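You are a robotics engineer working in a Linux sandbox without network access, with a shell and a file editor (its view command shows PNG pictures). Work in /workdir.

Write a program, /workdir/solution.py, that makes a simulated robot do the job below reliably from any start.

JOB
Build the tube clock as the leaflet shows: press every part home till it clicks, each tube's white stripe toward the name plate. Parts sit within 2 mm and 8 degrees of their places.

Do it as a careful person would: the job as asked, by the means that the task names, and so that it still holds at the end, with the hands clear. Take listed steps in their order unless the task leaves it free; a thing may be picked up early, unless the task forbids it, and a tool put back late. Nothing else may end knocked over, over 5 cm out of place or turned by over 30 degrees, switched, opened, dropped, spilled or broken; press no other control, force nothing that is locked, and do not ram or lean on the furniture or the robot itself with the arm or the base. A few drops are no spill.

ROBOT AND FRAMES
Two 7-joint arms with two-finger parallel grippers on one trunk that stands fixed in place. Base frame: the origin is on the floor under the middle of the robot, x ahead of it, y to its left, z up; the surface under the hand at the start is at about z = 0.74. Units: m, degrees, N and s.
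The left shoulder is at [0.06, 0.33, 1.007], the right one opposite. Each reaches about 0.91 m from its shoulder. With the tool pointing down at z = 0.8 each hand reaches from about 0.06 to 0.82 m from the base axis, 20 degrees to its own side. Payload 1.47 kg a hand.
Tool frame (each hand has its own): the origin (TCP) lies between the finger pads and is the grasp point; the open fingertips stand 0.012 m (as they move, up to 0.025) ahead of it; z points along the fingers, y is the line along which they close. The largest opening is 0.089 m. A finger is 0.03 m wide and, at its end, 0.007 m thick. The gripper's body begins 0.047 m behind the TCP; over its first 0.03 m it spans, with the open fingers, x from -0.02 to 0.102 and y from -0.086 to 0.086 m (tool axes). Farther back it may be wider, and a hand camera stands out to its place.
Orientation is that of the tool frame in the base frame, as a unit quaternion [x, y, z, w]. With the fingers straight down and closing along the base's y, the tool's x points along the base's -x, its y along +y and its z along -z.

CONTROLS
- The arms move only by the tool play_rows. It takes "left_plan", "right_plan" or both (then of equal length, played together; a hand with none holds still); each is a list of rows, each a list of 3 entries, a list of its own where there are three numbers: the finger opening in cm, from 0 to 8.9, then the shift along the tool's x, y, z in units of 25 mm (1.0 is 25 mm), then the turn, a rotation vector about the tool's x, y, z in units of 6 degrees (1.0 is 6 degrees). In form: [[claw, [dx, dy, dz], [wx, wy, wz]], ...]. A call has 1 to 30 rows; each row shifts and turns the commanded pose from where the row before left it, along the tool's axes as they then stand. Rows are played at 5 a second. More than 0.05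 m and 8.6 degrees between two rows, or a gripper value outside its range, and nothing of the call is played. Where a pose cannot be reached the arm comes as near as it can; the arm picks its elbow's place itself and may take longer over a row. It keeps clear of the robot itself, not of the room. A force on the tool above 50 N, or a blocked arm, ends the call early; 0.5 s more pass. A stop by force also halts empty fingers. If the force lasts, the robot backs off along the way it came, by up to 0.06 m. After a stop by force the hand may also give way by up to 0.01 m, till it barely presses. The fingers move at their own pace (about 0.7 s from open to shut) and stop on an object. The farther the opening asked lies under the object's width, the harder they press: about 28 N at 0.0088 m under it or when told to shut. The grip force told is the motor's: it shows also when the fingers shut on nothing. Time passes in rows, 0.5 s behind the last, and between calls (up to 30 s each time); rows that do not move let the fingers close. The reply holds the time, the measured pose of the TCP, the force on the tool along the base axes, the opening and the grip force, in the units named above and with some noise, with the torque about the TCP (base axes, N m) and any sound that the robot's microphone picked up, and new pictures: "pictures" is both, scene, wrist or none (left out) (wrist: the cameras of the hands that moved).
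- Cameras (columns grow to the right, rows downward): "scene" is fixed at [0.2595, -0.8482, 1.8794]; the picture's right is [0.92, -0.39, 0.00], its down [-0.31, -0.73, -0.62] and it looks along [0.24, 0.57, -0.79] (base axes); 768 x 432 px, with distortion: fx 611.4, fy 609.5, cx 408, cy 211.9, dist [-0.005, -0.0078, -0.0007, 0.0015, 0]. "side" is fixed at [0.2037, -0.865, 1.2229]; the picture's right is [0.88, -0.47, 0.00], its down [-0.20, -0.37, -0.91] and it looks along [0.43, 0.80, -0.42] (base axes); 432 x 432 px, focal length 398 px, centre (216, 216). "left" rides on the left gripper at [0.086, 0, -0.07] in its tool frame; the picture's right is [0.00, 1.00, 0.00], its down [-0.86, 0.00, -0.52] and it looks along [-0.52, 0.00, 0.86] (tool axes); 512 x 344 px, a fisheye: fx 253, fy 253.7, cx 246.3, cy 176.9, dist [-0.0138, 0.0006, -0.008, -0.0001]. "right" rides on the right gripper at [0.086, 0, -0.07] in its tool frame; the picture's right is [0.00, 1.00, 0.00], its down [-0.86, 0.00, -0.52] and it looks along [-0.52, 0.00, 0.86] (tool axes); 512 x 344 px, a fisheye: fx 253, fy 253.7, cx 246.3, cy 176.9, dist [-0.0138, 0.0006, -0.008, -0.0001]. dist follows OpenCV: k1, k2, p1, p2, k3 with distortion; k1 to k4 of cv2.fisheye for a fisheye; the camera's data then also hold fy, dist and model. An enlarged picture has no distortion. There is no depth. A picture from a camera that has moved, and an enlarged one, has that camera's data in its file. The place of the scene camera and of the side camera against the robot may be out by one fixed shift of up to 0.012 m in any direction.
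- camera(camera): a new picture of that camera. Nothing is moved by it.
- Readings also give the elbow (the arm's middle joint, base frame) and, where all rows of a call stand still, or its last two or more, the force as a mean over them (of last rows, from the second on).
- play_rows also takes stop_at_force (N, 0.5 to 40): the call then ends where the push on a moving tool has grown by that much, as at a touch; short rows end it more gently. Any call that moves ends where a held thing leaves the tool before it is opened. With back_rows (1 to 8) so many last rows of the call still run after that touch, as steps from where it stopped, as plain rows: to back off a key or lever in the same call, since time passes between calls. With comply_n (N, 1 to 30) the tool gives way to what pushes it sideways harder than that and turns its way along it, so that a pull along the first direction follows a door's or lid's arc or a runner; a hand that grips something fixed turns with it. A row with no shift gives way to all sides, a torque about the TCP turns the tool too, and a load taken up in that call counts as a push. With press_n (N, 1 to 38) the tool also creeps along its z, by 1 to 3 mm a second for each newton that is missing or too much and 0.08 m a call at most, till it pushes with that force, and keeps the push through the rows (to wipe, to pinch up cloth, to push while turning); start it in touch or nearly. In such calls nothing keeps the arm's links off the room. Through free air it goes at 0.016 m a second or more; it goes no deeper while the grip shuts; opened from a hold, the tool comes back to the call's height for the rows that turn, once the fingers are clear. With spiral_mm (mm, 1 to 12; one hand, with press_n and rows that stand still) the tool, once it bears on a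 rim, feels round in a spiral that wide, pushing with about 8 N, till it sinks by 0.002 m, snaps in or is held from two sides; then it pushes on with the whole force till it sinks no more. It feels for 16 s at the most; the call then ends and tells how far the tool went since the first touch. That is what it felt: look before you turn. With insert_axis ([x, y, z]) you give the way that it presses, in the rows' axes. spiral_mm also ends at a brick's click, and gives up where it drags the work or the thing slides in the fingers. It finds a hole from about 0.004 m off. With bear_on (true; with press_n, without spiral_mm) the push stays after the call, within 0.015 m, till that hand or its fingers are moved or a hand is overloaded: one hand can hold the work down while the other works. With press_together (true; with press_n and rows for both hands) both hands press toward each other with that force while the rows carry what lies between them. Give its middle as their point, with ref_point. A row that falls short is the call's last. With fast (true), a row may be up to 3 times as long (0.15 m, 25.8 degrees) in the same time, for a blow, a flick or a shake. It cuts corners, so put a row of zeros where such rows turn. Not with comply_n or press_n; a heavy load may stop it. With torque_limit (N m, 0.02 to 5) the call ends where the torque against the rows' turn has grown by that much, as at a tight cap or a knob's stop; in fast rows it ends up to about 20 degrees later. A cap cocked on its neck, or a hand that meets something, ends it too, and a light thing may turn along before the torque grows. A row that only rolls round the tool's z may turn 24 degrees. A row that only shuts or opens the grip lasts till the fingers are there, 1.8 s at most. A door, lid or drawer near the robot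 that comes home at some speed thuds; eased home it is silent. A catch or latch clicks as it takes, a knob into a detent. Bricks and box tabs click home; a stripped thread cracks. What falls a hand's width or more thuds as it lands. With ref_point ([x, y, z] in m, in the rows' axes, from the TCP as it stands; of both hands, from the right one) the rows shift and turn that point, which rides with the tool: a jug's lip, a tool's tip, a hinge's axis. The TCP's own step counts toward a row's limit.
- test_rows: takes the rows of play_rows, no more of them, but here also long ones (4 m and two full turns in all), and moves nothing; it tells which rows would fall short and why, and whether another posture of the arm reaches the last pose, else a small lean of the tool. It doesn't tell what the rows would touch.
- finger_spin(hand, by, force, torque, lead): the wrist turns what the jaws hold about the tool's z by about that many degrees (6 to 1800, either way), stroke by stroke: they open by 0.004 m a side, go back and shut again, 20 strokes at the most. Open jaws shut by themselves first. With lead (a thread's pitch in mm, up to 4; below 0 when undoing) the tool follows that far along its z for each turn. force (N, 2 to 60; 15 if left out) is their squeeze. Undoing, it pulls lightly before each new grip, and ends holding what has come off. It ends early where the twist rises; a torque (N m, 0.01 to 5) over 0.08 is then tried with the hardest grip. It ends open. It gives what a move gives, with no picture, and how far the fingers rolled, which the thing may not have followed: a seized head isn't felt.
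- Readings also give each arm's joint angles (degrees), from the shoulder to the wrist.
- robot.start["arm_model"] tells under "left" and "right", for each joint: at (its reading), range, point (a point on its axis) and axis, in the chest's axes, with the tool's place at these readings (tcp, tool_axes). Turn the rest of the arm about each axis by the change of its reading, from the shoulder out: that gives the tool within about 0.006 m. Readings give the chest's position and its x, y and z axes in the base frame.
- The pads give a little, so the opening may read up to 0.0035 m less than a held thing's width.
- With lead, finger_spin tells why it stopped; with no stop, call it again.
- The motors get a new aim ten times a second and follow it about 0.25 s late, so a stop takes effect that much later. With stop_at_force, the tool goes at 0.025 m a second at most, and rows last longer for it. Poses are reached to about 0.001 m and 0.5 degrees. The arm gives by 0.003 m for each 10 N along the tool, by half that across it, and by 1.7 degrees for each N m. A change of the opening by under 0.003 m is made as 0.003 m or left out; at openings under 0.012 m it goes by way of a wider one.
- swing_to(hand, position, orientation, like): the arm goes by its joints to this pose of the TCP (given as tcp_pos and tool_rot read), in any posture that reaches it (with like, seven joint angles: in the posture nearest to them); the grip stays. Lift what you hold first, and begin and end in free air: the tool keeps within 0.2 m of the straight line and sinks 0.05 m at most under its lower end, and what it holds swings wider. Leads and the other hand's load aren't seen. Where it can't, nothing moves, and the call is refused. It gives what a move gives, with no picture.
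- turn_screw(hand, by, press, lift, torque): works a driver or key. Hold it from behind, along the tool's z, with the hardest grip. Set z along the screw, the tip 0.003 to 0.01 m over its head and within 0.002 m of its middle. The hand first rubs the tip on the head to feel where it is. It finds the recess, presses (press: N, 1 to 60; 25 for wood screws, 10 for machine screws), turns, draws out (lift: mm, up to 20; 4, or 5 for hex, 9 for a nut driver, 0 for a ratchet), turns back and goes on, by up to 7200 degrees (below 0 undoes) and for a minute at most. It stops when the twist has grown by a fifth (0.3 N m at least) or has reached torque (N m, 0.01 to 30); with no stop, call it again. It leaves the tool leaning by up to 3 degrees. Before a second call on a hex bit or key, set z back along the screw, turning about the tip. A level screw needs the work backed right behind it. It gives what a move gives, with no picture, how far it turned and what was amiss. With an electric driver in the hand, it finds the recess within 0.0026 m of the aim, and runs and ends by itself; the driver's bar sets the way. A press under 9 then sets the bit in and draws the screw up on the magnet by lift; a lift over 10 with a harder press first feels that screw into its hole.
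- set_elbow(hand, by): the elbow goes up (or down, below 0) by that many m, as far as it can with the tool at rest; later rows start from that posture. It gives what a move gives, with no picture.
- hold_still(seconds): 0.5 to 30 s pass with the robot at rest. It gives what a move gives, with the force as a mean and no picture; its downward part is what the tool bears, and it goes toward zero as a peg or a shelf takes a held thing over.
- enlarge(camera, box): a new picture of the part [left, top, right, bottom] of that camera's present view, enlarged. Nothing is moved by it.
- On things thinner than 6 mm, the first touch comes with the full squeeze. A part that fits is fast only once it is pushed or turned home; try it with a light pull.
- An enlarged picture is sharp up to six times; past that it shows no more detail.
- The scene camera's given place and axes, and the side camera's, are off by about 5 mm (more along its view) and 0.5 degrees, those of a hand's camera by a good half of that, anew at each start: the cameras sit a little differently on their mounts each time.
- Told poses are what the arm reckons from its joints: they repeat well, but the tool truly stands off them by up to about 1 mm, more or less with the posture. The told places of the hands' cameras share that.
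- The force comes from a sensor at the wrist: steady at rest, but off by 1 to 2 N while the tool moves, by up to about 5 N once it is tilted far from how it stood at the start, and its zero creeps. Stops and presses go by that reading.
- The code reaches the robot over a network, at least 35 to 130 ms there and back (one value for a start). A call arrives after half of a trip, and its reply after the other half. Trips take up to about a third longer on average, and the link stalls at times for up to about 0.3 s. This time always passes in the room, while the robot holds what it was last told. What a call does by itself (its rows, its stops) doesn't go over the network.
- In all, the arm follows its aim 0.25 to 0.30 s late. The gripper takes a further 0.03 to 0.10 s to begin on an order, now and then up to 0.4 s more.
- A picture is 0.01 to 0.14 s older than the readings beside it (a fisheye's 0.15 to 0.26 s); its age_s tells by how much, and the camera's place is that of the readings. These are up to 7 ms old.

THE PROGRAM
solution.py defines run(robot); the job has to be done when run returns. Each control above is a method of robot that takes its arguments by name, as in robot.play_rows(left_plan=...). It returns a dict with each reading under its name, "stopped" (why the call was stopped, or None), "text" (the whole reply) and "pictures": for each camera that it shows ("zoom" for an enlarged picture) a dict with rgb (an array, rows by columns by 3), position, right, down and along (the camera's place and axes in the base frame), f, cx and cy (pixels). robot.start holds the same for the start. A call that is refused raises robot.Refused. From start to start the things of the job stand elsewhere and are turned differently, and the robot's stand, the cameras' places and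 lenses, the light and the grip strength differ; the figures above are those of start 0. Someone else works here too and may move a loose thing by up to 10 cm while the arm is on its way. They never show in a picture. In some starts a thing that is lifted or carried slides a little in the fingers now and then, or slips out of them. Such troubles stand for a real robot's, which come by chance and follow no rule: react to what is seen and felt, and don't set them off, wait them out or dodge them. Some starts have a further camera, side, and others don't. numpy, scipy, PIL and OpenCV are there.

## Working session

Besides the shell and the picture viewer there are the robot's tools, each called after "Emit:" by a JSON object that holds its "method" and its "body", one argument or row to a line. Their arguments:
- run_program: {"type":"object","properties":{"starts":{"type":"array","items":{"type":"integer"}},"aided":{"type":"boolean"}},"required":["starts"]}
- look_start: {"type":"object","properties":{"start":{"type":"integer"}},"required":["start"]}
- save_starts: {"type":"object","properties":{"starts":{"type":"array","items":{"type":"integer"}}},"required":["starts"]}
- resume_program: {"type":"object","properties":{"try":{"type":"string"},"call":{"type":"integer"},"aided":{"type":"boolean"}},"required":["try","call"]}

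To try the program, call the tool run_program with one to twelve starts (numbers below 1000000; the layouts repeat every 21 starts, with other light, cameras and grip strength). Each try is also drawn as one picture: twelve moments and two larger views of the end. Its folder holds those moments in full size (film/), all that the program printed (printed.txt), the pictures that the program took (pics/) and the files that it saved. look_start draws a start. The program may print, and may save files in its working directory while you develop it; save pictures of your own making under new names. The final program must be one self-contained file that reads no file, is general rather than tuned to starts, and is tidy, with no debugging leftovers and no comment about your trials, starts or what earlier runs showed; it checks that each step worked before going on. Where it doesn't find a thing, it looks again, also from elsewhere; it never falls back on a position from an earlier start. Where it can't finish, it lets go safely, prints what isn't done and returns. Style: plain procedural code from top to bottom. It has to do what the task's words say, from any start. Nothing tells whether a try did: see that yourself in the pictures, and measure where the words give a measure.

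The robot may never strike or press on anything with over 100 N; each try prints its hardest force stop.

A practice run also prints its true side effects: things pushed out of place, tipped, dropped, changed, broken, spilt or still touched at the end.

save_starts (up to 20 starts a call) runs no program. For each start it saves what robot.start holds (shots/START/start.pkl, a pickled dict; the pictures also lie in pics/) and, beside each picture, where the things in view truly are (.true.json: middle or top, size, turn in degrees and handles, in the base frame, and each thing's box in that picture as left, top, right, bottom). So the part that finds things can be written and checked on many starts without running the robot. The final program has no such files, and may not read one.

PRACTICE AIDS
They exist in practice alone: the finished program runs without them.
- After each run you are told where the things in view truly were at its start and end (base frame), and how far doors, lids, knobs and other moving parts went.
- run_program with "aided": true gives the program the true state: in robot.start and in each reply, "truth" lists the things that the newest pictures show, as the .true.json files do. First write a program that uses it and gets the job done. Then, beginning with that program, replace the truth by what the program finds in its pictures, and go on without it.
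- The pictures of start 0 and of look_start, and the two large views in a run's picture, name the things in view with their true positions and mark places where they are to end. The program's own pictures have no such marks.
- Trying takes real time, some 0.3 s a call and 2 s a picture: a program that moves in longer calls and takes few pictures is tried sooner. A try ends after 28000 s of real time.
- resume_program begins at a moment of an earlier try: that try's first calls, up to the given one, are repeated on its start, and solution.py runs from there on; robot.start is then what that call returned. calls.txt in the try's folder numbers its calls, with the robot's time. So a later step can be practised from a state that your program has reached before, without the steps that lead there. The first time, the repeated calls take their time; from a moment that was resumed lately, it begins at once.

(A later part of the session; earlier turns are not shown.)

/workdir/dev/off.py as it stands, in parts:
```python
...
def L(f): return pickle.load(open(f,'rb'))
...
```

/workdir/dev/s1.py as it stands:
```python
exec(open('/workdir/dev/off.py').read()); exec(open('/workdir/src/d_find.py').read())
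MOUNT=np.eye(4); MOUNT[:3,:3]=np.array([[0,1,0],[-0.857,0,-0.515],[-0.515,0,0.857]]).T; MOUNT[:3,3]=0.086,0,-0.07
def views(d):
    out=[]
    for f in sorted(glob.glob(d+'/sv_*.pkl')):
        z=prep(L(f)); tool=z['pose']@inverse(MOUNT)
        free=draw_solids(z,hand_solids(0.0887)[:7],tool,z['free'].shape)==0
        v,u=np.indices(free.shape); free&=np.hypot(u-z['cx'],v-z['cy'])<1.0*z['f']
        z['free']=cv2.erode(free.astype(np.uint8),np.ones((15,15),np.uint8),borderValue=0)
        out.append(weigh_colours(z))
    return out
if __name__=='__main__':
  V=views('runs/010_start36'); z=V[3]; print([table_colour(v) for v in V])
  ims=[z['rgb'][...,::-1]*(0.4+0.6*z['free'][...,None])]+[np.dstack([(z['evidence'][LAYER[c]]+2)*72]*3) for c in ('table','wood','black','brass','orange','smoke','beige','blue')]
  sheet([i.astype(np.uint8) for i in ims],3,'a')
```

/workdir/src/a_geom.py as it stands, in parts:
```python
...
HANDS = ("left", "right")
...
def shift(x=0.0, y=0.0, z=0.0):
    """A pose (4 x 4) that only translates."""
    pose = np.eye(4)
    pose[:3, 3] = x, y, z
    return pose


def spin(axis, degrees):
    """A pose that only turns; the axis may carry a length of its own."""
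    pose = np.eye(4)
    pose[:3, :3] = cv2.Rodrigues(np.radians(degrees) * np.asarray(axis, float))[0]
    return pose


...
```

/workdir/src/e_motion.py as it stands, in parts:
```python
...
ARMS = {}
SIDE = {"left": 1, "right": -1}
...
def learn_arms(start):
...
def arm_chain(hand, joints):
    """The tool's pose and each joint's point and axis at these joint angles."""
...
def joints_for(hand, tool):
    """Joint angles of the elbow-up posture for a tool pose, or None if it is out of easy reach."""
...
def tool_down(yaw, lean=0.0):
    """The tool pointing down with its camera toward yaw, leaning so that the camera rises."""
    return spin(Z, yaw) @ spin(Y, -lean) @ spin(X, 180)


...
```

```bash
cd /workdir; cat src/h_job.py; cat dev/log.py dev/skip.py dev/judge.py dev/drop.py dev/sum.sh dev/dl.sh dev/ed.py
```

```text
# ---------------------------------------------------------------- handling parts

STEPS = ([(kind, shift(x * MM, 0.027, 0.0236)) for kind, (x, _, _) in MODULES.items()]
         + [("hood", shift(0, 0.027, 0.0236))] + [("knob", shift(x * MM, 0.027, 0.03)) for x in KNOB_XS]
         + [("lamp", shift(x * MM, -0.026, 0.0245)) for x in LAMP_XS]
         + [("tube", shift(x * MM, -0.026, 0.024)) for x in TUBE_XS])
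# The score of a close-up above which it shows the part.
SURE = 0.3


def steps_left():
    return STEPS[len(WORLD["seated"]):]


def measure(pictures, kind, pose):
    """A part's exact pose from close-ups, and the share of its outline that agrees."""
    leaning = 10 < tilt_of(pose) < 80 and len(pictures) > 1
    turning = 0 if kind in ROUND and tilt_of(pose) < 5 else 4
    slack = np.r_[np.abs(pose[:3, :3].T @ np.diag([3, 3, 3 * leaning])).sum(1), turning * np.abs(pose[2, :3])]
    return fit_pose(pictures, SHAPES[kind], pose, slack + leaning * np.array([0, 0, 0, 5, 5, 0]), 2.5)[:2]


def weigh_close_up(picture):
    return discount_plinth(weigh_colours(picture, 2))


def identify(pictures, kind, spot):
    """Try the ways in which a part may rest near a spot against close-ups. Gives the best one's score and exact pose."""
    solids, weighed, found = SHAPES[kind], [weigh_close_up(picture) for picture in pictures], []
    ways = ways_to_rest(kind, spot, True)
    for _, rough in rank(weighed, solids, ways, 0.015)[:8]:
        score, rough = match(weighed, solids, [rough], 0.0046)
        found.append((score, *measure(pictures, kind, rough)))
    score, pose, _ = max(found, key=lambda entry: entry[0] + entry[2])
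    if len(pictures) > 1 and WORLD["setbacks"]:
        for _, rough in rank(weighed[-1:], solids, ways, 0.015)[:8]:
            free_score, free_pose = match_freely(weighed, solids, rough)
            if free_score - 0.3 > score:
                score, pose = free_score - 0.3, free_pose
    return score, pose


def stands(kind, pose):
    """Whether a part stands upright on the table."""
    return tilt_of(pose) < 1 and abs(pose[2, 3] - TABLE_Z) < MM


def examine(robot, kind, pose):
    """Look at a part from near by, and from more sides after a setback or if it has fallen or hides its stripe.

    Gives its pose, or None if it is not there, and whether all is known to seat it."""
    solids, maps, pictures = SHAPES[kind], obstacles(), []
    spot = surface()[cell_of(middle_of(solids, pose))]
    hand = min(HANDS, key=lambda hand: np.linalg.norm(spot - ARMS[hand]["points"][0]))
    outward = heading(spot - ARMS[hand]["points"][0])
    first = heading(-pose[:3, 1]) if kind == "tube" else outward
    looks = [(first + turn, 0) for turn in (0, 120, -120, 60, -60, 180, 90, -90, 30, -30, 150, -150)]
    for side, lean in looks + [(outward, 30), (outward, 50)]:
        height = max(spot[2] + 0.01, corners_of(solids, pose)[:, 2].max() - 0.055)
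        tool = shift(*spot[:2], height) @ tool_down(side, lean) @ shift(0.045, 0, -0.12)
        if lean and pictures or not can_visit(hand, tool, maps):
            continue
        travel(robot, hand, tool)
        if ARMS[hand]["opening"] < 0.04:
            set_opening(robot, hand, 0.05)
        pictures = pictures[-1:] + [close_up(robot, hand, corners_of(solids, pose), 0.025)]
        score, pose = identify(pictures, kind, spot)
        if score < SURE:
            return None, False
        if len(pictures) < 2 and (WORLD["setbacks"] or not stands(kind, pose)):
            continue
        if kind != "tube" or not stands(kind, pose):
            break
        for picture in pictures:
            stripe = stripe_heading(picture, measure([picture], kind, pose)[0])
            if stripe is not None:
                return shift(*pose[:3, 3]) @ spin(Z, stripe + 90), True
    return pose if pictures else None, kind == "lamp" or kind != "tube" and stands(kind, pose)


def find_part(robot, kind):
    """Go through the likeliest finds of a kind until one proves right."""
    finds = WORLD["finds"][kind]
    while len(finds) > (0 if WORLD["setbacks"] else 2):
        _, guess = finds.pop(0)
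        pose, ready = examine(robot, kind, guess)
        if pose is not None:
            forget_part(kind, guess)
            forget_part(kind, pose)
            return pose, ready
    raise Setback(f"no {kind} is where it was seen")


def look_in_hand(robot, hand):
    arm = ARMS[hand]
    return close_up(robot, hand, corners_of(SHAPES[arm["load"]["kind"]], arm["tool"] @ arm["load"]["taken"]), 0.015)


def pick(robot, move, pose):
    """Take a part, note how it looks in the fingers, and lift it."""
    hand, kind, grasp, width = (move[key] for key in ("hand", "kind", "grasp", "width"))
    arm, solids = ARMS[hand], SHAPES[kind]
    travel(robot, hand, outlook(hand, pose @ grasp))
    set_opening(robot, hand, width + 0.012)
    picture = close_up(robot, hand, corners_of(solids, pose))
    score, rough = match([weigh_close_up(picture)], solids, [pose], 0.004)
    if score < SURE:
        raise Setback(f"the {kind} has moved")
    pose, _ = measure([picture], kind, shift(*middle_of(solids, rough) - middle_of(solids, pose)) @ pose)
    goal = pose @ grasp
    move_straight(robot, hand, raised(goal, LIFT))
    move_straight(robot, hand, raised(goal, 0.04))
    move_straight(robot, hand, goal, 0.01, stop_at_force=4)
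    if arm["tool"][2, 3] > goal[2, 3] + 2.5 * MM:
        raise Setback(f"the fingers met something at the {kind}")
    set_opening(robot, hand, 0)
    if abs(arm["gap"] - width + 0.5 * MM) > (3 * MM if move["aim"] == "seat" else min(9 * MM, 0.5 * width)):
        raise Setback(f"the fingers did not get the {kind}")
    x, _, z = (inverse(arm["tool"]) @ goal)[:3, 3]
    held = shift(x, 0, z) @ inverse(grasp)
    pinch = shift(*place(arm["tool"], (tip_reach(width) - 0.006) * Z)) @ spin(Z, heading(arm["tool"][:3, 1]) + 90)
    arm["load"] = load = dict(move, width=arm["gap"], held=held, taken=held, origin=pose, clicked=False,
                              pinch=inverse(arm["tool"]) @ pinch)
    points, load["angles"] = learn_marks(look_in_hand(robot, hand), solids, arm["tool"] @ held)
    load["marks"] = place(inverse(load["pinch"]) @ held, points)
    if len(points) < 30:
        arm["load"] = None
        raise Setback(f"the {kind} does not show in the fingers")
    if kind in ("lamp", "tube") and 10 < tilt_of(pose) < 70:
        move_straight(robot, hand, shift(*0.025 * pose[:3, 2]) @ arm["aim"], 0.005)
    move_straight(robot, hand, raised(arm["aim"], goal[2, 3] + LIFT - arm["aim"][2, 3]), 0.02)


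def check_hold(robot, hand):
    """Follow how the part has slid, tipped or twisted in the fingers since it was taken. Gives how far it sank (mm)."""
    arm = ARMS[hand]
    load = arm["load"]
    spread = np.array([0.7, 0.3, 4, 0.3, 4, 8 if load["kind"] in ("timer", "buzzer") else 0.3])
    picture = look_in_hand(robot, hand)
    slide, clearness = follow_marks(picture, load["marks"], load["angles"], arm["tool"] @ load["pinch"], spread)
    slide[np.abs(slide) < [2.5 if load["kind"] == "hood" else 1, 1, 0.8, 2, 1.8, 1.5]] = 0
    slide *= clearness > 0.2
    load["held"] = load["pinch"] @ nudge(slide) @ inverse(load["pinch"]) @ load["taken"]
    return -slide[2]


def carry(robot, hand, goal):
    """Take the part in the hand to a tool pose: straight and just over what is on the table, or else by a swing."""
    arm, joints, path = ARMS[hand], joints_for(hand, goal), []
    if joints is None:
        raise Setback("a pose is out of reach")
    way, turning = (goal - arm["aim"])[:3, 3], joints - arm["joints"]
    for share in np.linspace(0, 1, int(max(np.linalg.norm(way) / 0.03, np.abs(turning).sum() / 7)) + 2):
        path.append(arm_chain(hand, arm["joints"] + share * turning)[0])
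        path[-1][:3, 3] = arm["aim"][:3, 3] + share * way
    points = np.r_[hand_points(0.05), corners_of(SHAPES[arm["load"]["kind"]], arm["load"]["held"])]
    heights = obstacles()[-1][1]
    rise = max(0, 0.02 - min(clearance(place(pose, points), heights) for pose in path))
    path = [raised(pose, rise) for pose in path]
    if rise > 0.045 or any(joints_for(hand, pose) is None for pose in path[::3]):
        travel(robot, hand, goal)
    else:
        play(robot, hand, path + [goal])


def release(robot, hand):
    """Open the fingers a little and draw them up. A part that has clicked counts as seated from here on."""
    arm = ARMS[hand]
    if arm["load"] and arm["load"]["clicked"]:
        WORLD["seated"].append(steps_left()[0])
    arm["load"] = None
    if arm["opening"] == 0:
        set_opening(robot, hand, arm["gap"] + 0.007)
    move_straight(robot, hand, raised(arm["aim"], LIFT), 0.02)


def set_down(robot, hand, target):
    """Put the part in the hand on the table."""
    load = ARMS[hand]["load"]
    carry(robot, hand, raised(target @ inverse(load["held"]), LIFT))
    move_straight(robot, hand, raised(target @ inverse(load["held"]), 0.035), stop_at_force=4)
    check_hold(robot, hand)
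    move_straight(robot, hand, raised(target @ inverse(load["held"]), 0.01), 0.005, stop_at_force=4)
    move_straight(robot, hand, raised(target @ inverse(load["held"]), -0.003), 0.002, stop_at_force=3)
    release(robot, hand)


def locate_plinth(robot, hand, seat):
    """Measure the plinth afresh around a seat, past the part in the hand."""
    arm, plinth = ARMS[hand], WORLD["plinth"]
    picture = close_up(robot, hand, place(plinth @ seat, [[x, y, 0] for x in (-0.06, 0.06) for y in (-0.06, 0.06)]), 0)
    solids = assembly() + untraced(SHAPES[arm["load"]["kind"]], inverse(plinth) @ arm["tool"] @ arm["load"]["held"])
    plinth, share, _ = fit_pose([picture], solids, plinth, [2, 2, 0, 0, 0, 1], 3)
    if share < 0.6:
        rough = match([weigh_colours(picture, 2)], assembly(), [WORLD["plinth"]], 0.015)[1]
        second = fit_pose([picture], solids, rough, [3, 3, 0, 0, 0, 2], 4)
        plinth, share = max((plinth, share), second[:2], key=lambda fit: fit[1])
    if share < 0.4:
        raise Setback("the plinth is not where it was")
    WORLD["plinth"] = plinth


def wiggle(tool, centre, radius, yaw):
    """Poses that lead a held part round a small level circle while they rock it about its upright axis."""
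    angles = np.arange(1, 13) * np.pi / 4
    return [shift(reach * np.cos(angle), reach * np.sin(angle)) @ turned_about(centre, yaw * np.sin(angle * 4 / 3)) @ tool
            for angle, reach in zip(angles, radius * np.r_[0.6, np.ones(9), 0.6, 0])]


def push_in(robot, hand, home):
    """Push the held part into its seat till it clicks, feeling for it if need be, and hard only once it sinks."""
    arm = ARMS[hand]
    load, centre = arm["load"], home[:3, 3]
    down = {"insert_axis": (-arm["tool"][2, :3]).tolist()} if tilt_of(arm["tool"]) < 177 else {}

    def entered():
        return load["clicked"] or (arm["tool"] @ load["held"])[2, 3] < centre[2] + 3.2 * MM

    def push(force, poses=None):
        yielding = {} if poses else {"comply_n": 2}
        play(robot, hand, poses or [arm["aim"]] * 6, press_n=force, bear_on=True, **down, **yielding)

    def feel_for_key():
        """Turn a tube either way till the flat of its base drops into the socket."""
        straight = arm["aim"]
        for way in 1, -1:
            for yaws in [[yaw] * 2 for yaw in range(3, 22, 3)] + [[14, 7, 0, 0]]:
                if not entered():
                    level = raised(straight, arm["aim"][2, 3] - straight[2, 3])
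                    push(8, [turned_about(centre, way * yaw) @ level for yaw in yaws])

    push(8)
    # The pin strips of a module need a firm push right from the rim.
    force = 16 if load["kind"] in MODULES else 9
    if load["kind"] in MODULES and not entered():
        push(force)
    for radius in 0.8 * MM, 1.5 * MM:
        if not entered():
            push(force, wiggle(arm["aim"], centre, radius, 3 if load["kind"] == "tube" else 0.6))
        if load["kind"] == "tube" and radius < MM:
            feel_for_key()
    for force in 20, 26, 32:
        if entered() and not load["clicked"]:
            push(force)
    play(robot, hand, [arm["aim"]] * 8, press_n=2, comply_n=1, **down)


def press_home(robot, hand, target):
    """Bring the part in the hand to its seat and press it in till it clicks."""
    arm = ARMS[hand]
    load, seat = arm["load"], inverse(WORLD["plinth"]) @ target
    view = outlook(hand, shift(*0.02 * WORLD["plinth"][:3, 1]) @ target @ inverse(load["held"]))
    carry(robot, hand, view)
    for _ in range(3):
        locate_plinth(robot, hand, seat)
        home = WORLD["plinth"] @ seat
        for height in LIFT, 0.04:
            move_straight(robot, hand, raised(home @ inverse(load["held"]), height))
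        if check_hold(robot, hand) > 2.5 and load["kind"] in MODULES:
            raise Setback(f"the {load['kind']} has slid too far in the fingers to be pressed")
        for height, pace in (0.025, 0.008), (0.015 if load["kind"] == "knob" else 0.01, 0.005):
            move_straight(robot, hand, raised(home @ inverse(load["held"]), height), pace, stop_at_force=5)
        push_in(robot, hand, home)
        if load["clicked"]:
            return release(robot, hand)
        move_straight(robot, hand, raised(arm["aim"], 0.015), 0.005)
        move_straight(robot, hand, raised(arm["aim"], LIFT - 0.02))
        move_straight(robot, hand, view)
    raise Setback(f"the {load['kind']} did not click in")


def install(robot, kind, seat):
    """Find a part, move it on till it can be taken properly, and seat it."""
    pose, ready = find_part(robot, kind)
    # A part that keeps giving trouble where it is goes to a free place first.
    ready = ready and WORLD["setbacks"] < 3
    for _ in range(6):
        move = plan_move(kind, pose, WORLD["plinth"] @ seat, ready)
        pick(robot, move, pose)
        if move["aim"] == "seat":
            return press_home(robot, move["hand"], move["target"])
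        set_down(robot, move["hand"], move["target"])
        pose, ready = examine(robot, kind, move["target"])
        if pose is None:
            break
    raise Setback(f"the {kind} did not come within reach")


def clear_hands(robot):
    """Put back what a hand still holds, and draw the hands up."""
    for hand, arm in ARMS.items():
        if arm["load"] and not arm["load"]["clicked"] and arm["gap"] > 4 * MM:
            arm["load"]["width"] = arm["gap"]
            move_straight(robot, hand, raised(arm["aim"], max(0, TABLE_Z + 0.13 - arm["aim"][2, 3])), 0.02)
            set_down(robot, hand, arm["load"]["origin"])
        elif arm["load"] or arm["aim"][2, 3] < TABLE_Z + 0.11:
            release(robot, hand)


def run(robot):
    learn_arms(robot.start)
    while steps_left() and WORLD["setbacks"] < 8:
        try:
            clear_hands(robot)
            survey(robot, [kind for kind, _ in steps_left()])
            for kind, seat in steps_left():
                install(robot, kind, seat)
                WORLD["setbacks"] = 0
        except (Setback, robot.Refused) as trouble:
            print("Setback:", trouble)
            WORLD["setbacks"] += 1
    for _ in range(3):
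        try:
            clear_hands(robot)
            for hand in HANDS:
                park(robot, hand)
        except (Setback, robot.Refused) as trouble:
            print("Setback:", trouble)
    print("Not done: " + ", ".join(kind for kind, _ in steps_left()) if steps_left() else "The clock is built.")


import pickle, time as _time
np.set_printoptions(precision=2,suppress=True,linewidth=200)
_S={'n':0,'t':0,'f':None,'step':''}
def LOG(*a):
    if _S['f'] is None: _S['f']=open('log.txt','w')
    print('%6.1f'%_S['t'],*a,file=_S['f'],flush=True)
def six(T): return np.r_[T[:3,3]*1000,turn_vector(T)]
def _wrap(name):
    def deco(g):
        f=globals()[name]
        globals()[name]=lambda *a,**k: g(f,*a,**k)
    return deco
@_wrap('take_readings')
def _(f,r):
    _S['t']=r.get('time',_S['t']); return f(r)
def _keep(z,tag,**kw):
    _S['n']+=1; pickle.dump(dict({k:v for k,v in z.items() if k not in('layers','cells','evidence')},**kw),open('%03d_%s.pkl'%(_S['n'],tag),'wb'))
@_wrap('close_up')
def _(f,robot,hand,*a,**k):
    import sys
    who=sys._getframe(2).f_code.co_name
    if who=='look_in_hand': who={'pick':'grip'}.get(sys._getframe(3).f_code.co_name,'check_')
    z=f(robot,hand,*a,**k); A=ARMS[hand]
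    _keep(z,who[:6]+'_'+_S['step'],tool=A['tool'],gap=A['gap'],load=A['load'],plinth=WORLD['plinth'],seated=list(WORLD['seated'])); return z
@_wrap('wide_view')
def _(f,robot,hand):
    z=f(robot,hand); _keep(z,'wide'); return z
@_wrap('search')
def _(f,pics,kind,*a):
    _S['quiet']=1; r=f(pics,kind,*a); _S['quiet']=0
    LOG(' search',kind,' '.join('%.2f(%.3f,%.3f%s)'%(s,*middle_of(SHAPES[kind],p)[:2],' t%.0f'%tilt_of(p) if tilt_of(p)>5 else '') for s,p in r)); return r
@_wrap('match')
def _(f,*a):
    r=f(*a)
    import sys
    if not _S.get('quiet'): LOG('  match %.2f #%d'%(r[0],_S['n']),r[1][:3,3]*1000,'yaw %.0f tilt %.0f'%(heading(r[1][:3,0]),tilt_of(r[1])))
    return r
@_wrap('fit_pose')
def _(f,pics,solids,pose,*a):
    r=f(pics,solids,pose,*a)
    if not _S.get('quiet'): LOG('  fit %.2f #%d'%(r[1],_S['n']),six(inverse(pose)@r[0]),six(r[2]) if len(a)>2 else '')
    return r
@_wrap('stripe_heading')
def _(f,*a):
    r=f(*a); LOG('  stripe',r); return r
@_wrap('plan_move')
def _(f,kind,pose,*a):
    t=_time.process_time(); m=f(kind,pose,*a)
    LOG(' PLAN',kind,m['hand'],'slant %.0f w%.0f'%(180-tilt_of(pose@m['grasp']),m['width']*1000),m['aim']+('' if m['aim']=='seat' else ' %s tilt %.0f'%(m['target'][:2,3],tilt_of(m['target']))),'grasp',six(m['grasp'])[:3],'%.1fs'%(_time.process_time()-t)); return m
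@_wrap('install')
def _(f,robot,kind,seat):
    _S['step']=kind; LOG('=====',kind,seat[0,3])
    try: return f(robot,kind,seat)
    except Exception as e:
        LOG('!!!!!',repr(e)); k=(kind,round(seat[0,3],3)); _S[k]=_S.get(k,0)+1
        if _S.get('skip') and _S[k]>=3: LOG('SKIP',k); clear_hands(robot); WORLD['seated'].append((kind,seat)); return
        raise
@_wrap('push_in')
def _(f,robot,hand,home):
    _S['home']=home; _S['line']=''
    try: r=f(robot,hand,home)
    finally: _S['home']=None; LOG('  PUSH',_S['step'],hand[0],_S['line'])
    return r
@_wrap('play')
def _(f,robot,hand,poses,**o):
    r=f(robot,hand,poses,**o); A=ARMS[hand]
    if _S.get('home') is not None and A['load']:
        e=(inverse(WORLD['plinth'])@A['tool']@A['load']['held']-inverse(WORLD['plinth'])@_S['home'])[:3,3]*1000
        _S['line']+=' %s%s:%.1f(%.1f,%.1f)%s%s'%('' if 'comply_n' in o else 'w' if len(poses)>5 else 'y',o.get('press_n'),e[2],e[0],e[1],r.get('heard') or '',' STOP '+r['stopped'].split('): ')[-1][:28] if r['stopped'] else '')
    elif r['stopped'] or r.get('heard'): LOG('  stop',str(r['stopped'])[:75],r.get('heard'),'z %.4f gap %.4f'%(A['tool'][2,3],A['gap']),r[hand+'_ft_force'])
    return r
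@_wrap('pick')
def _(f,robot,m,pose):
    f(robot,m,pose); A=ARMS[m['hand']]; LOG('  picked gap %.1f'%(A['gap']*1000),six(A['load']['held']@m['grasp'])[:3])
@_wrap('identify')
def _(f,pics,kind,spot):
    _S['quiet']=1
    try: r=f(pics,kind,spot)
    finally: _S['quiet']=0
    LOG('  ident %.2f #%d'%(r[0],_S['n']),r[1][:3,3]*1000,'yaw %.0f tilt %.0f'%(heading(r[1][:3,0]),tilt_of(r[1]))); return r
@_wrap('follow_marks')
def _(f,*a):
    r=f(*a); LOG('  SLIDE' if (np.abs(r[0])>[1,1,1.5,2,1.8,1.5]).any() else '  hold',_S['step'],'#%d %.2f'%(_S['n'],r[1]),np.round(r[0],1)); return r
@_wrap('clear_hands')
def _(f,robot):
    try: return f(robot)
    except Exception as e: LOG('!!!!! in clear_hands',repr(e)); raise
@_wrap('survey')
def _(f,robot,k):
    try: return f(robot,k)
    except Exception as e: LOG('!!!!! in survey',repr(e)); raise
@_wrap('travel')
def _(f,robot,hand,goal):
    import sys
    if sys._getframe(2).f_code.co_name=='carry': LOG('  SWUNG',_S['step'])
    return f(robot,hand,goal)


_S['skip']=1


KIND={'clock plinth':'plinth','logic module':'logic','timer module':'timer','power module':'power','buzzer module':'buzzer','smoked hood':'hood','brass knob':'knob','dot lamp':'lamp','glow tube':'tube'}
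@_wrap('run')
def _(f,robot):
    try: f(robot)
    finally:
        T=robot.camera(camera='scene').get('truth')
        if T:
            P=[t for t in T if 'plinth' in t['name']][0]; P0=[t for t in robot.start['truth'] if 'plinth' in t['name']][0]
            F=shift(*P['centre'][:2],TABLE_Z)@spin(Z,P['yaw']); out='JUDGE plinth moved %.0f mm %.0f deg;'%(1000*np.hypot(*(np.array(P['centre'])-P0['centre'])[:2]),wrap(P['yaw']-P0['yaw']))
            for kind,seat in STEPS:
                ts=[t for t in T if KIND.get(t['name'])==kind]
                if not ts: out+=' %s?'%kind; continue
                t=min(ts,key=lambda t:np.hypot(*(place(inverse(F),t['centre'])-seat[:3,3])[:2])); e=(place(inverse(F),t['centre'])-seat[:3,3])*1000
                dz=(t['foot_top_z'][0]-TABLE_Z-seat[2,3])*1000; yaw=wrap(t['yaw']-P['yaw'])
                if kind=='hood': yaw=wrap(2*yaw)/2
                if kind in('knob','lamp'): yaw=0
                bad=np.hypot(*e[:2])>2 or abs(dz)>2 or abs(yaw)>5 or t['tilt']>3
                out+=' %s%s(%.0f,%.0f,%.0f,%d)'%('BAD-' if bad else '',kind[:2],*e[:2],dz,yaw) if bad or kind=='tube' else ''
            LOG(out)


_D={'done':set(),'rng':None}
STEPS[:]=STEPS[:8]+STEPS[9:10]
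MODES=['table']
def _truth(robot,kind,near=None):
    T=robot.camera(camera='scene').get('truth') or []
    return ['(%.3f,%.3f z%.0f t%.0f y%.0f)'%(*t['centre'][:2],1000*(t['foot_top_z'][0]-TABLE_Z),t['tilt'],t['yaw']) for t in T if KIND.get(t['name'])==kind and (kind not in ROUND or t['tilt']>3 or kind=='knob')]
@_wrap('set_down')
def _(f,robot,hand,target):
    k=ARMS[hand]['load']['kind']; f(robot,hand,target); LOG('  TRUE after set_down',*_truth(robot,k))
@_wrap('press_home')
def _(f,robot,hand,target):
    n=len(WORLD['seated']); A=ARMS[hand]; kind=A['load']['kind']
    if n in _D['done']: return f(robot,hand,target)
    _D['done'].add(n)
    rng=_D['rng']=_D['rng'] or np.random.default_rng(int(abs(robot.start['left_tcp_pos'][0]+robot.start['pictures']['scene']['f'])*1e4))
    mode=rng.choice(MODES if kind!='hood' else ['table'])
    if kind in('lamp','tube'): mode='low'
    maps=obstacles()
    for _ in range(200):
        if mode in('table','low'):
            pl=free_places('hood' if kind=='hood' else 'tube',shift(0.6,0.3*SIDE[hand],0.74),shift(0.6,0.3*SIDE[hand],0.74),maps); p=pl[12*rng.integers(min(2,len(pl)//12))][1][:3,3]
            out=heading(p-A['points'][0])
            goal=shift(*p[:2],0.89 if kind!='hood' else 0.9)@tool_down(out,rng.uniform(70,105))@spin(Z,rng.choice([0,90,-90,150,-150]) if kind!='hood' else rng.choice([90,-90]))
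            if mode=='low': goal=shift(*p[:2],0.81)@tool_down(out,25)
        else:
            if mode=='plinth': p=place(WORLD['plinth'],[rng.uniform(-0.12,0.12),rng.uniform(-0.05,0.05),0])
            else: c=GRID[(np.abs(WORLD['fixed']-0.015)<1e-4)&WORK_AREA&(GRID[...,0]<0.8)]; p=c[rng.integers(len(c))]
            goal=shift(*p[:2],0.87)@tool_down(heading(p-A['points'][0]),rng.uniform(0,25))
        if joints_for(hand,goal) is not None and joints_for(hand,overhead(hand,goal)) is not None: break
    else: LOG('no drop pose'); return f(robot,hand,target)
    travel(robot,hand,goal); A['load']=None; set_opening(robot,hand,0.06); robot.hold_still(seconds=2)
    move_straight(robot,hand,raised(A['aim'],0.12))
    LOG('DROP',kind,mode,p[:2],*_truth(robot,kind))
    raise Setback('dropped on purpose')
#!/bin/bash
# usage: sum.sh run_number
for d in /workdir/runs/$1_start*; do echo "## ${d##*/} $(tail -1 $d/calls.txt)"; grep -h "!!!!!\|SKIP\|SLIDE\|JUDGE\|PUSH" $d/log.txt | grep -v "PUSH [a-z]* .  8:[-0-9.(,)]* \(16:[-0-9.(,)]* \)\?[0-9]*:[-0-9.(,)]*snap 2:" | sed 's/(\([-0-9.]*,[-0-9.]*\))//g; s/  */ /g' | cut -c1-${2:-200}; done
#!/bin/bash
# drop log: from each DROP to the next PUSH
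for d in /workdir/runs/$1; do echo "## ${d##*/}"; awk '/DROP/{on=1} on&&/DROP|ident|PLAN|TRUE|!!!|SKIP|SWUNG|PUSH/{print} /PUSH.*snap|SKIP/{on=0}' $d/log.txt | grep -v "on purpose" | sed 's/grasp \[.*\]//; s/([-0-9.]*,[-0-9.]*)//g; s/\.[0-9][0-9]\([] ]\) *\([-0-9y]\)/&/g; s/  */ /g; s/Setback//' | cut -c8-${2:-130}; done
def sub(f,a,b):
    f=f if '/' in f else '/workdir/src/'+f
    s=open(f).read(); assert s.count(a)==1,(f,a,s.count(a)); open(f,'w').write(s.replace(a,b))
def between(f,a,b,new):
    f=f if '/' in f else '/workdir/src/'+f
    s=open(f).read(); i=s.index(a); j=s.index(b,i) if b else len(s); open(f,'w').write(s[:i]+new+s[j:])
```

```bash
cd /workdir; cat dev/all.py; cat dev/k2.py; ls runs | tail -12; ls runs/024_start3 | grep -v pkl; cat dev/pairs.py; cat dev/p1.py
```

```text
exec(open('/workdir/dev/off.py').read())
for f in ('d_find','e_motion','f_world','g_plan','h_job'): exec(open(f'/workdir/src/{f}.py').read())
import json,re
def P(f):
    z=L(f); z['layers']=cv2.split(cv2.GaussianBlur(z['rgb'].astype(np.float32),(0,0),0.8)); return z
def truth0(n):
    T=json.load(open(glob.glob(f'/workdir/shots/{n%21}/pics/*scene*.true.json')[0]))
    return T['things'] if isinstance(T,dict) else T
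exec(open('/workdir/dev/all.py').read())
learn_arms(L('shots/0/start.pkl'))
for pos,yaw,lean in (((0.6,0.33,0.77),0,0),((0.8,0.33,0.76),0,55),((0.75,0.33,0.81),0,90),((0.55,0.1,0.81),-90,90),((0.4,0.33,0.81),180,90),((0.5,0.2,0.81),-135,90)):
    tool=shift(*pos)@tool_down(yaw,lean); j=joints_for('left',tool)
    if j is None: print(pos,yaw,lean,None); continue
    _,pts,ax=arm_chain('left',j); print(pos,yaw,lean,j.round()); 
    for k in (3,4,5,6): print('   j%d'%(k+1),(pts[k]*1000).round(),'in tool',(place(inverse(tool),pts[k])*1000).round(),ax[k].round(2))
021_start1
022_start10
023_start1
023_start12
023_start13
023_start4
023_start7
023_start9
024_start12
024_start13
024_start3
024_start9
calls.txt
film
film.png
log.txt
pics
printed.txt
solution.py
exec(open('/workdir/dev/off.py').read())
ims=[]
for g in sys.argv[3:]:
  for f in sorted(glob.glob(g)):
    z=L(f)
    im=z['rgb'].astype(float); im=np.clip((im/np.percentile(im,99))**0.6*255,0,255).astype(np.uint8)[...,::-1].copy()
    S=int(sys.argv[2]); im=cv2.resize(im,(S,S),interpolation=cv2.INTER_AREA); cv2.putText(im,f[9:-4],(3,14),0,0.5,(0,0,255),1); ims.append(im)
sheet(ims,int(sys.argv[1]),'a')
exec(open('/workdir/dev/s1.py').read().split("if __name__")[0])
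for f in ('e_motion','f_world','g_plan','h_job'): exec(open(f'/workdir/src/{f}.py').read())
def dry(d,verbose=True):
    st=L(d+'/start.pkl'); learn_arms(st); V=views(d); T=L(d+'/truth.pkl')
    WORLD.update(plinth=tpose([t for t in T if 'plinth' in t['name']][0]),seated=[],finds={})
    map_heights(V)
    parts=[]
    for t in T:
        k=KIND[t['name']]
        if k=='plinth': continue
        P=tpose(t)
        if t['tilt']>10: P=[p for s,p in search(V,k,SHAPES[k],WORK_AREA,7) if tilt_of(p)>10 and np.hypot(*(middle_of(SHAPES[k],p)[:2]-t['centre'][:2]))<0.02][0]; print(middle_of(SHAPES[k],P),t["centre"],tilt_of(P))
        elif k in('knob','lamp'): P=shift(*P[:3,3])
        parts.append((k,P))
        if k in LIKELY: note_part(k,P)
    im=np.clip((obstacles()[0][1]-TABLE_Z)*1000,0,1e9); im=(np.sqrt(im)*25).clip(0,255).astype(np.uint8)[::-1,::-1]
    out=d[-7:]+':'
    for kind,seat in STEPS:
        i=[k for k,_ in parts].index(kind); P=parts.pop(i)[1]; forget_part(kind,P); t0=time.time(); out+=' '+kind
        for n in range(4):
            try: m=plan_move(kind,P,WORLD['plinth']@seat,True)
            except Setback as e: out+=' FAIL'; break
            out+='[%s %.0f w%.0f%s]'%(m['hand'][0],180-tilt_of(P@m['grasp']),m['width']*1000,'' if m['pressing'] else ' >%.2f,%.2f'%tuple(m['target'][:2,3]))
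            if m['pressing']: break
            P=m['target']
        if time.time()-t0>3: out+='%.0fs'%(time.time()-t0)
        WORLD['seated'].append((kind,seat))
    print(out,flush=True); return np.dstack([im]*3)
if __name__=='__main__':
    ims=[dry(d) for d in sys.argv[2:]]; sheet(ims,2,sys.argv[1])
```

```bash
cd /workdir; cat > dev/k3.py <<'E'
exec(open('/workdir/dev/all.py').read())
learn_arms(L('shots/0/start.pkl'))
print(ARMS['left']['range'])
for x in (0.4,0.5,0.58):
 for z in (0.98,1.1):
  for hand in HANDS:
    out=''
    for roll in range(-180,180,45):
        tool=shift(x,0,z)@tool_down(-90*SIDE[hand],90)@spin(Z,roll); j=joints_for(hand,tool)
        out+=' %d:%s'%(roll,'-' if j is None else 'ok')
    print(x,z,hand,out)
tool=shift(0.5,0,1.0)@tool_down(-90,90); print(tool.round(2)); j=joints_for('left',tool); print(j.round()); print((arm_chain('left',j)[1]*1000).round())
E
python3 dev/k3.py
```

```text
[[-175.  175.]
 [-116.  118.]
 [-175.  175.]
 [  -3.  181.]
 [-175.  175.]
 [ -95.  178.]
 [-175.  175.]]
0.4 0.98 left  -180:ok -135:ok -90:ok -45:ok 0:ok 45:- 90:- 135:-
0.4 0.98 right  -180:ok -135:- -90:- -45:- 0:- 45:ok 90:ok 135:ok
0.4 1.1 left  -180:ok -135:ok -90:ok -45:ok 0:ok 45:- 90:- 135:-
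0.4 1.1 right  -180:ok -135:- -90:- -45:- 0:- 45:ok 90:ok 135:ok
0.5 0.98 left  -180:ok -135:ok -90:ok -45:ok 0:ok 45:- 90:- 135:-
0.5 0.98 right  -180:ok -135:- -90:- -45:- 0:- 45:ok 90:ok 135:ok
0.5 1.1 left  -180:ok -135:ok -90:ok -45:ok 0:ok 45:- 90:- 135:-
0.5 1.1 right  -180:ok -135:- -90:- -45:- 0:- 45:ok 90:ok 135:ok
0.58 0.98 left  -180:ok -135:ok -90:ok -45:ok 0:ok 45:- 90:- 135:-
0.58 0.98 right  -180:ok -135:- -90:- -45:- 0:- 45:ok 90:ok 135:ok
0.58 1.1 left  -180:ok -135:ok -90:ok -45:ok 0:ok 45:- 90:- 135:-
0.58 1.1 right  -180:ok -135:- -90:- -45:- 0:- 45:ok 90:ok 135:ok
[[ 0.  -1.  -0.   0.5]
 [-0.   0.  -1.   0. ]
 [ 1.   0.  -0.   1. ]
 [ 0.   0.   0.   1. ]]
[   4.   15.    8.  126.   98.   81. -142.]
[[  60.  330. 1007.]
 [  60.  330. 1007.]
 [ 135.  324. 1290.]
 [ 185.  313. 1277.]
 [ 453.  247. 1060.]
 [ 453.  247. 1060.]
 [ 500.  150. 1000.]]
```

```bash
cd /workdir; ls runs/024_start3/*knob*.pkl runs/024_start9/*knob*.pkl runs/024_start12/*knob*.pkl runs/024_start13/*knob*.pkl | grep exam | sed 's/runs.024_//; s/_examin_knob.pkl//' | tr '\n' ' '; dev/dl.sh '024_*' | grep -A14 "DROP knob" | cut -c1-110 | head -90; python3 dev/pairs.py 6 260 'runs/024_start3/*examin_knob*' 'runs/024_start9/*examin_knob*'
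```

```text
start12/143 start12/155 start12/156 start12/161 start12/173 start12/174 start13/139 start13/150 start13/151 start13/156 start13/167 start13/168 start13/179 start13/180 start3/121 start3/133 start3/134 start3/139 start3/150 start3/151 start3/169 start3/170 start9/151 start9/163 start9/164 start9/169 start9/180 start9/181 start9/199 start9/200 DROP knob table [ 0.65 -0.41] (0.733,-0.419 z0 t180 y154) (0.455,0.238 z0 t0 y168)
ident 1.57 #150 [455.5 238.95 740. ] yaw -11 tilt 0
ident 1.51 #151 [454.74 238.89 740. ] yaw -4 tilt 0
PLAN knob left slant 0 w22 seat 0.4s
PUSH knob l 8:0.6 20:-1.7snap 2:-1.7
DROP knob table [ 0.57 -0.31] (0.540,-0.297 z0 t0 y125) (0.417,0.164 z30 t0 y-160)
ident 1.55 #167 [ 540.88 -296.27 740. ] yaw -3 tilt 0
ident 1.52 #168 [ 540.88 -295.77 740. ] yaw -11 tilt 0
PLAN knob right slant 0 w22 seat 0.4s
!!!!! ('the knob slipped')
ident 1.54 #179 [ 552.98 -284.79 740. ] yaw 3 tilt 0
ident 1.50 #180 [ 553.15 -284.34 740. ] yaw 2 tilt 0
PLAN knob right slant 5 w22 seat 0.4s
PUSH knob r 8:0.6 20:-1.7snap 2:-1.7
DROP lamp low [0.54 0.51] (0.521,0.502 z-2 t91 y-71)
ident 1.17 #196 [541.57 508.87 745.45] yaw 163 tilt 90
ident 1.29 #197 [541.02 508.56 745.45] yaw 14 tilt 90
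PLAN lamp left slant 0 w11 as it lies [0.56 0.51] tilt 90 1.3s
TRUE after set_down (0.542,0.508 z-2 t91 y-71)
ident 1.10 #201 [562.78 514.66 745.45] yaw 180 tilt 90
--
DROP knob table [0.51 0.46] (0.584,0.495 z0 t180 y-26) (0.547,0.135 z30 t0 y-62)
ident 1.28 #150 [583.89 495.38 740. ] yaw -5 tilt 0
ident 1.33 #151 [583.19 495.94 740. ] yaw 5 tilt 0
PLAN knob left slant 0 w22 seat 0.4s
PUSH knob l 8:10.2 w9:10.2 w9:10.3 2:10.3
PUSH knob l 8:10.2 w9:10.2 w9:10.1 2:10.3
PUSH knob l 8:10.3 w9:10.3 w9:10.3 2:10.4
!!!!! ('the knob did not click in')
TRUE after set_down (0.586,0.496 z0 t180 y-26) (0.547,0.135 z30 t0 y-62)
ident 1.37 #169 [586.39 495.81 740. ] yaw 4 tilt 0
ident 1.27 #170 [586.14 496.16 740. ] yaw 4 tilt 0
PLAN knob left slant 5 w22 seat 0.6s
PUSH knob l 8:10.7 w9:10.7 w9:10.7 2:10.8
PUSH knob l 8:10.7 w9:10.7 w9:10.7 2:10.7
PUSH knob l 8:10.6 w9:10.5 w9:10.5 2:10.6
--
DROP knob table [0.61 0.44] (0.686,0.450 z0 t180 y-140) (0.606,-0.035 z30 t0 y-155)
ident 1.39 #180 [685.44 449.69 740. ] yaw 0 tilt 0
ident 1.33 #181 [685.17 449.82 740. ] yaw 0 tilt 0
PLAN knob left slant 0 w22 seat 0.4s
PUSH knob l 8:10.6 w9:10.6 w9:10.6 2:10.7
PUSH knob l 8:10.5 w9:10.5 w9:10.5 2:10.6
PUSH knob l 8:10.6 w9:10.6 w9:10.6 2:10.6
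!!!!! ('the knob did not click in')
TRUE after set_down (0.684,0.447 z0 t180 y-141) (0.606,-0.035 z30 t0 y-155)
ident 1.45 #199 [683.59 446.56 740. ] yaw 4 tilt 0
ident 1.38 #200 [683.4 446.7 740. ] yaw 6 tilt 0
PLAN knob left slant 5 w22 seat 0.6s
PUSH knob l 8:10.3 w9:10.3 w9:10.3 2:10.5
PUSH knob l 8:10.3 w9:10.2 w9:10.3 2:10.3
PUSH knob l 8:10.3 w9:10.3 w9:10.4 2:10.4
```

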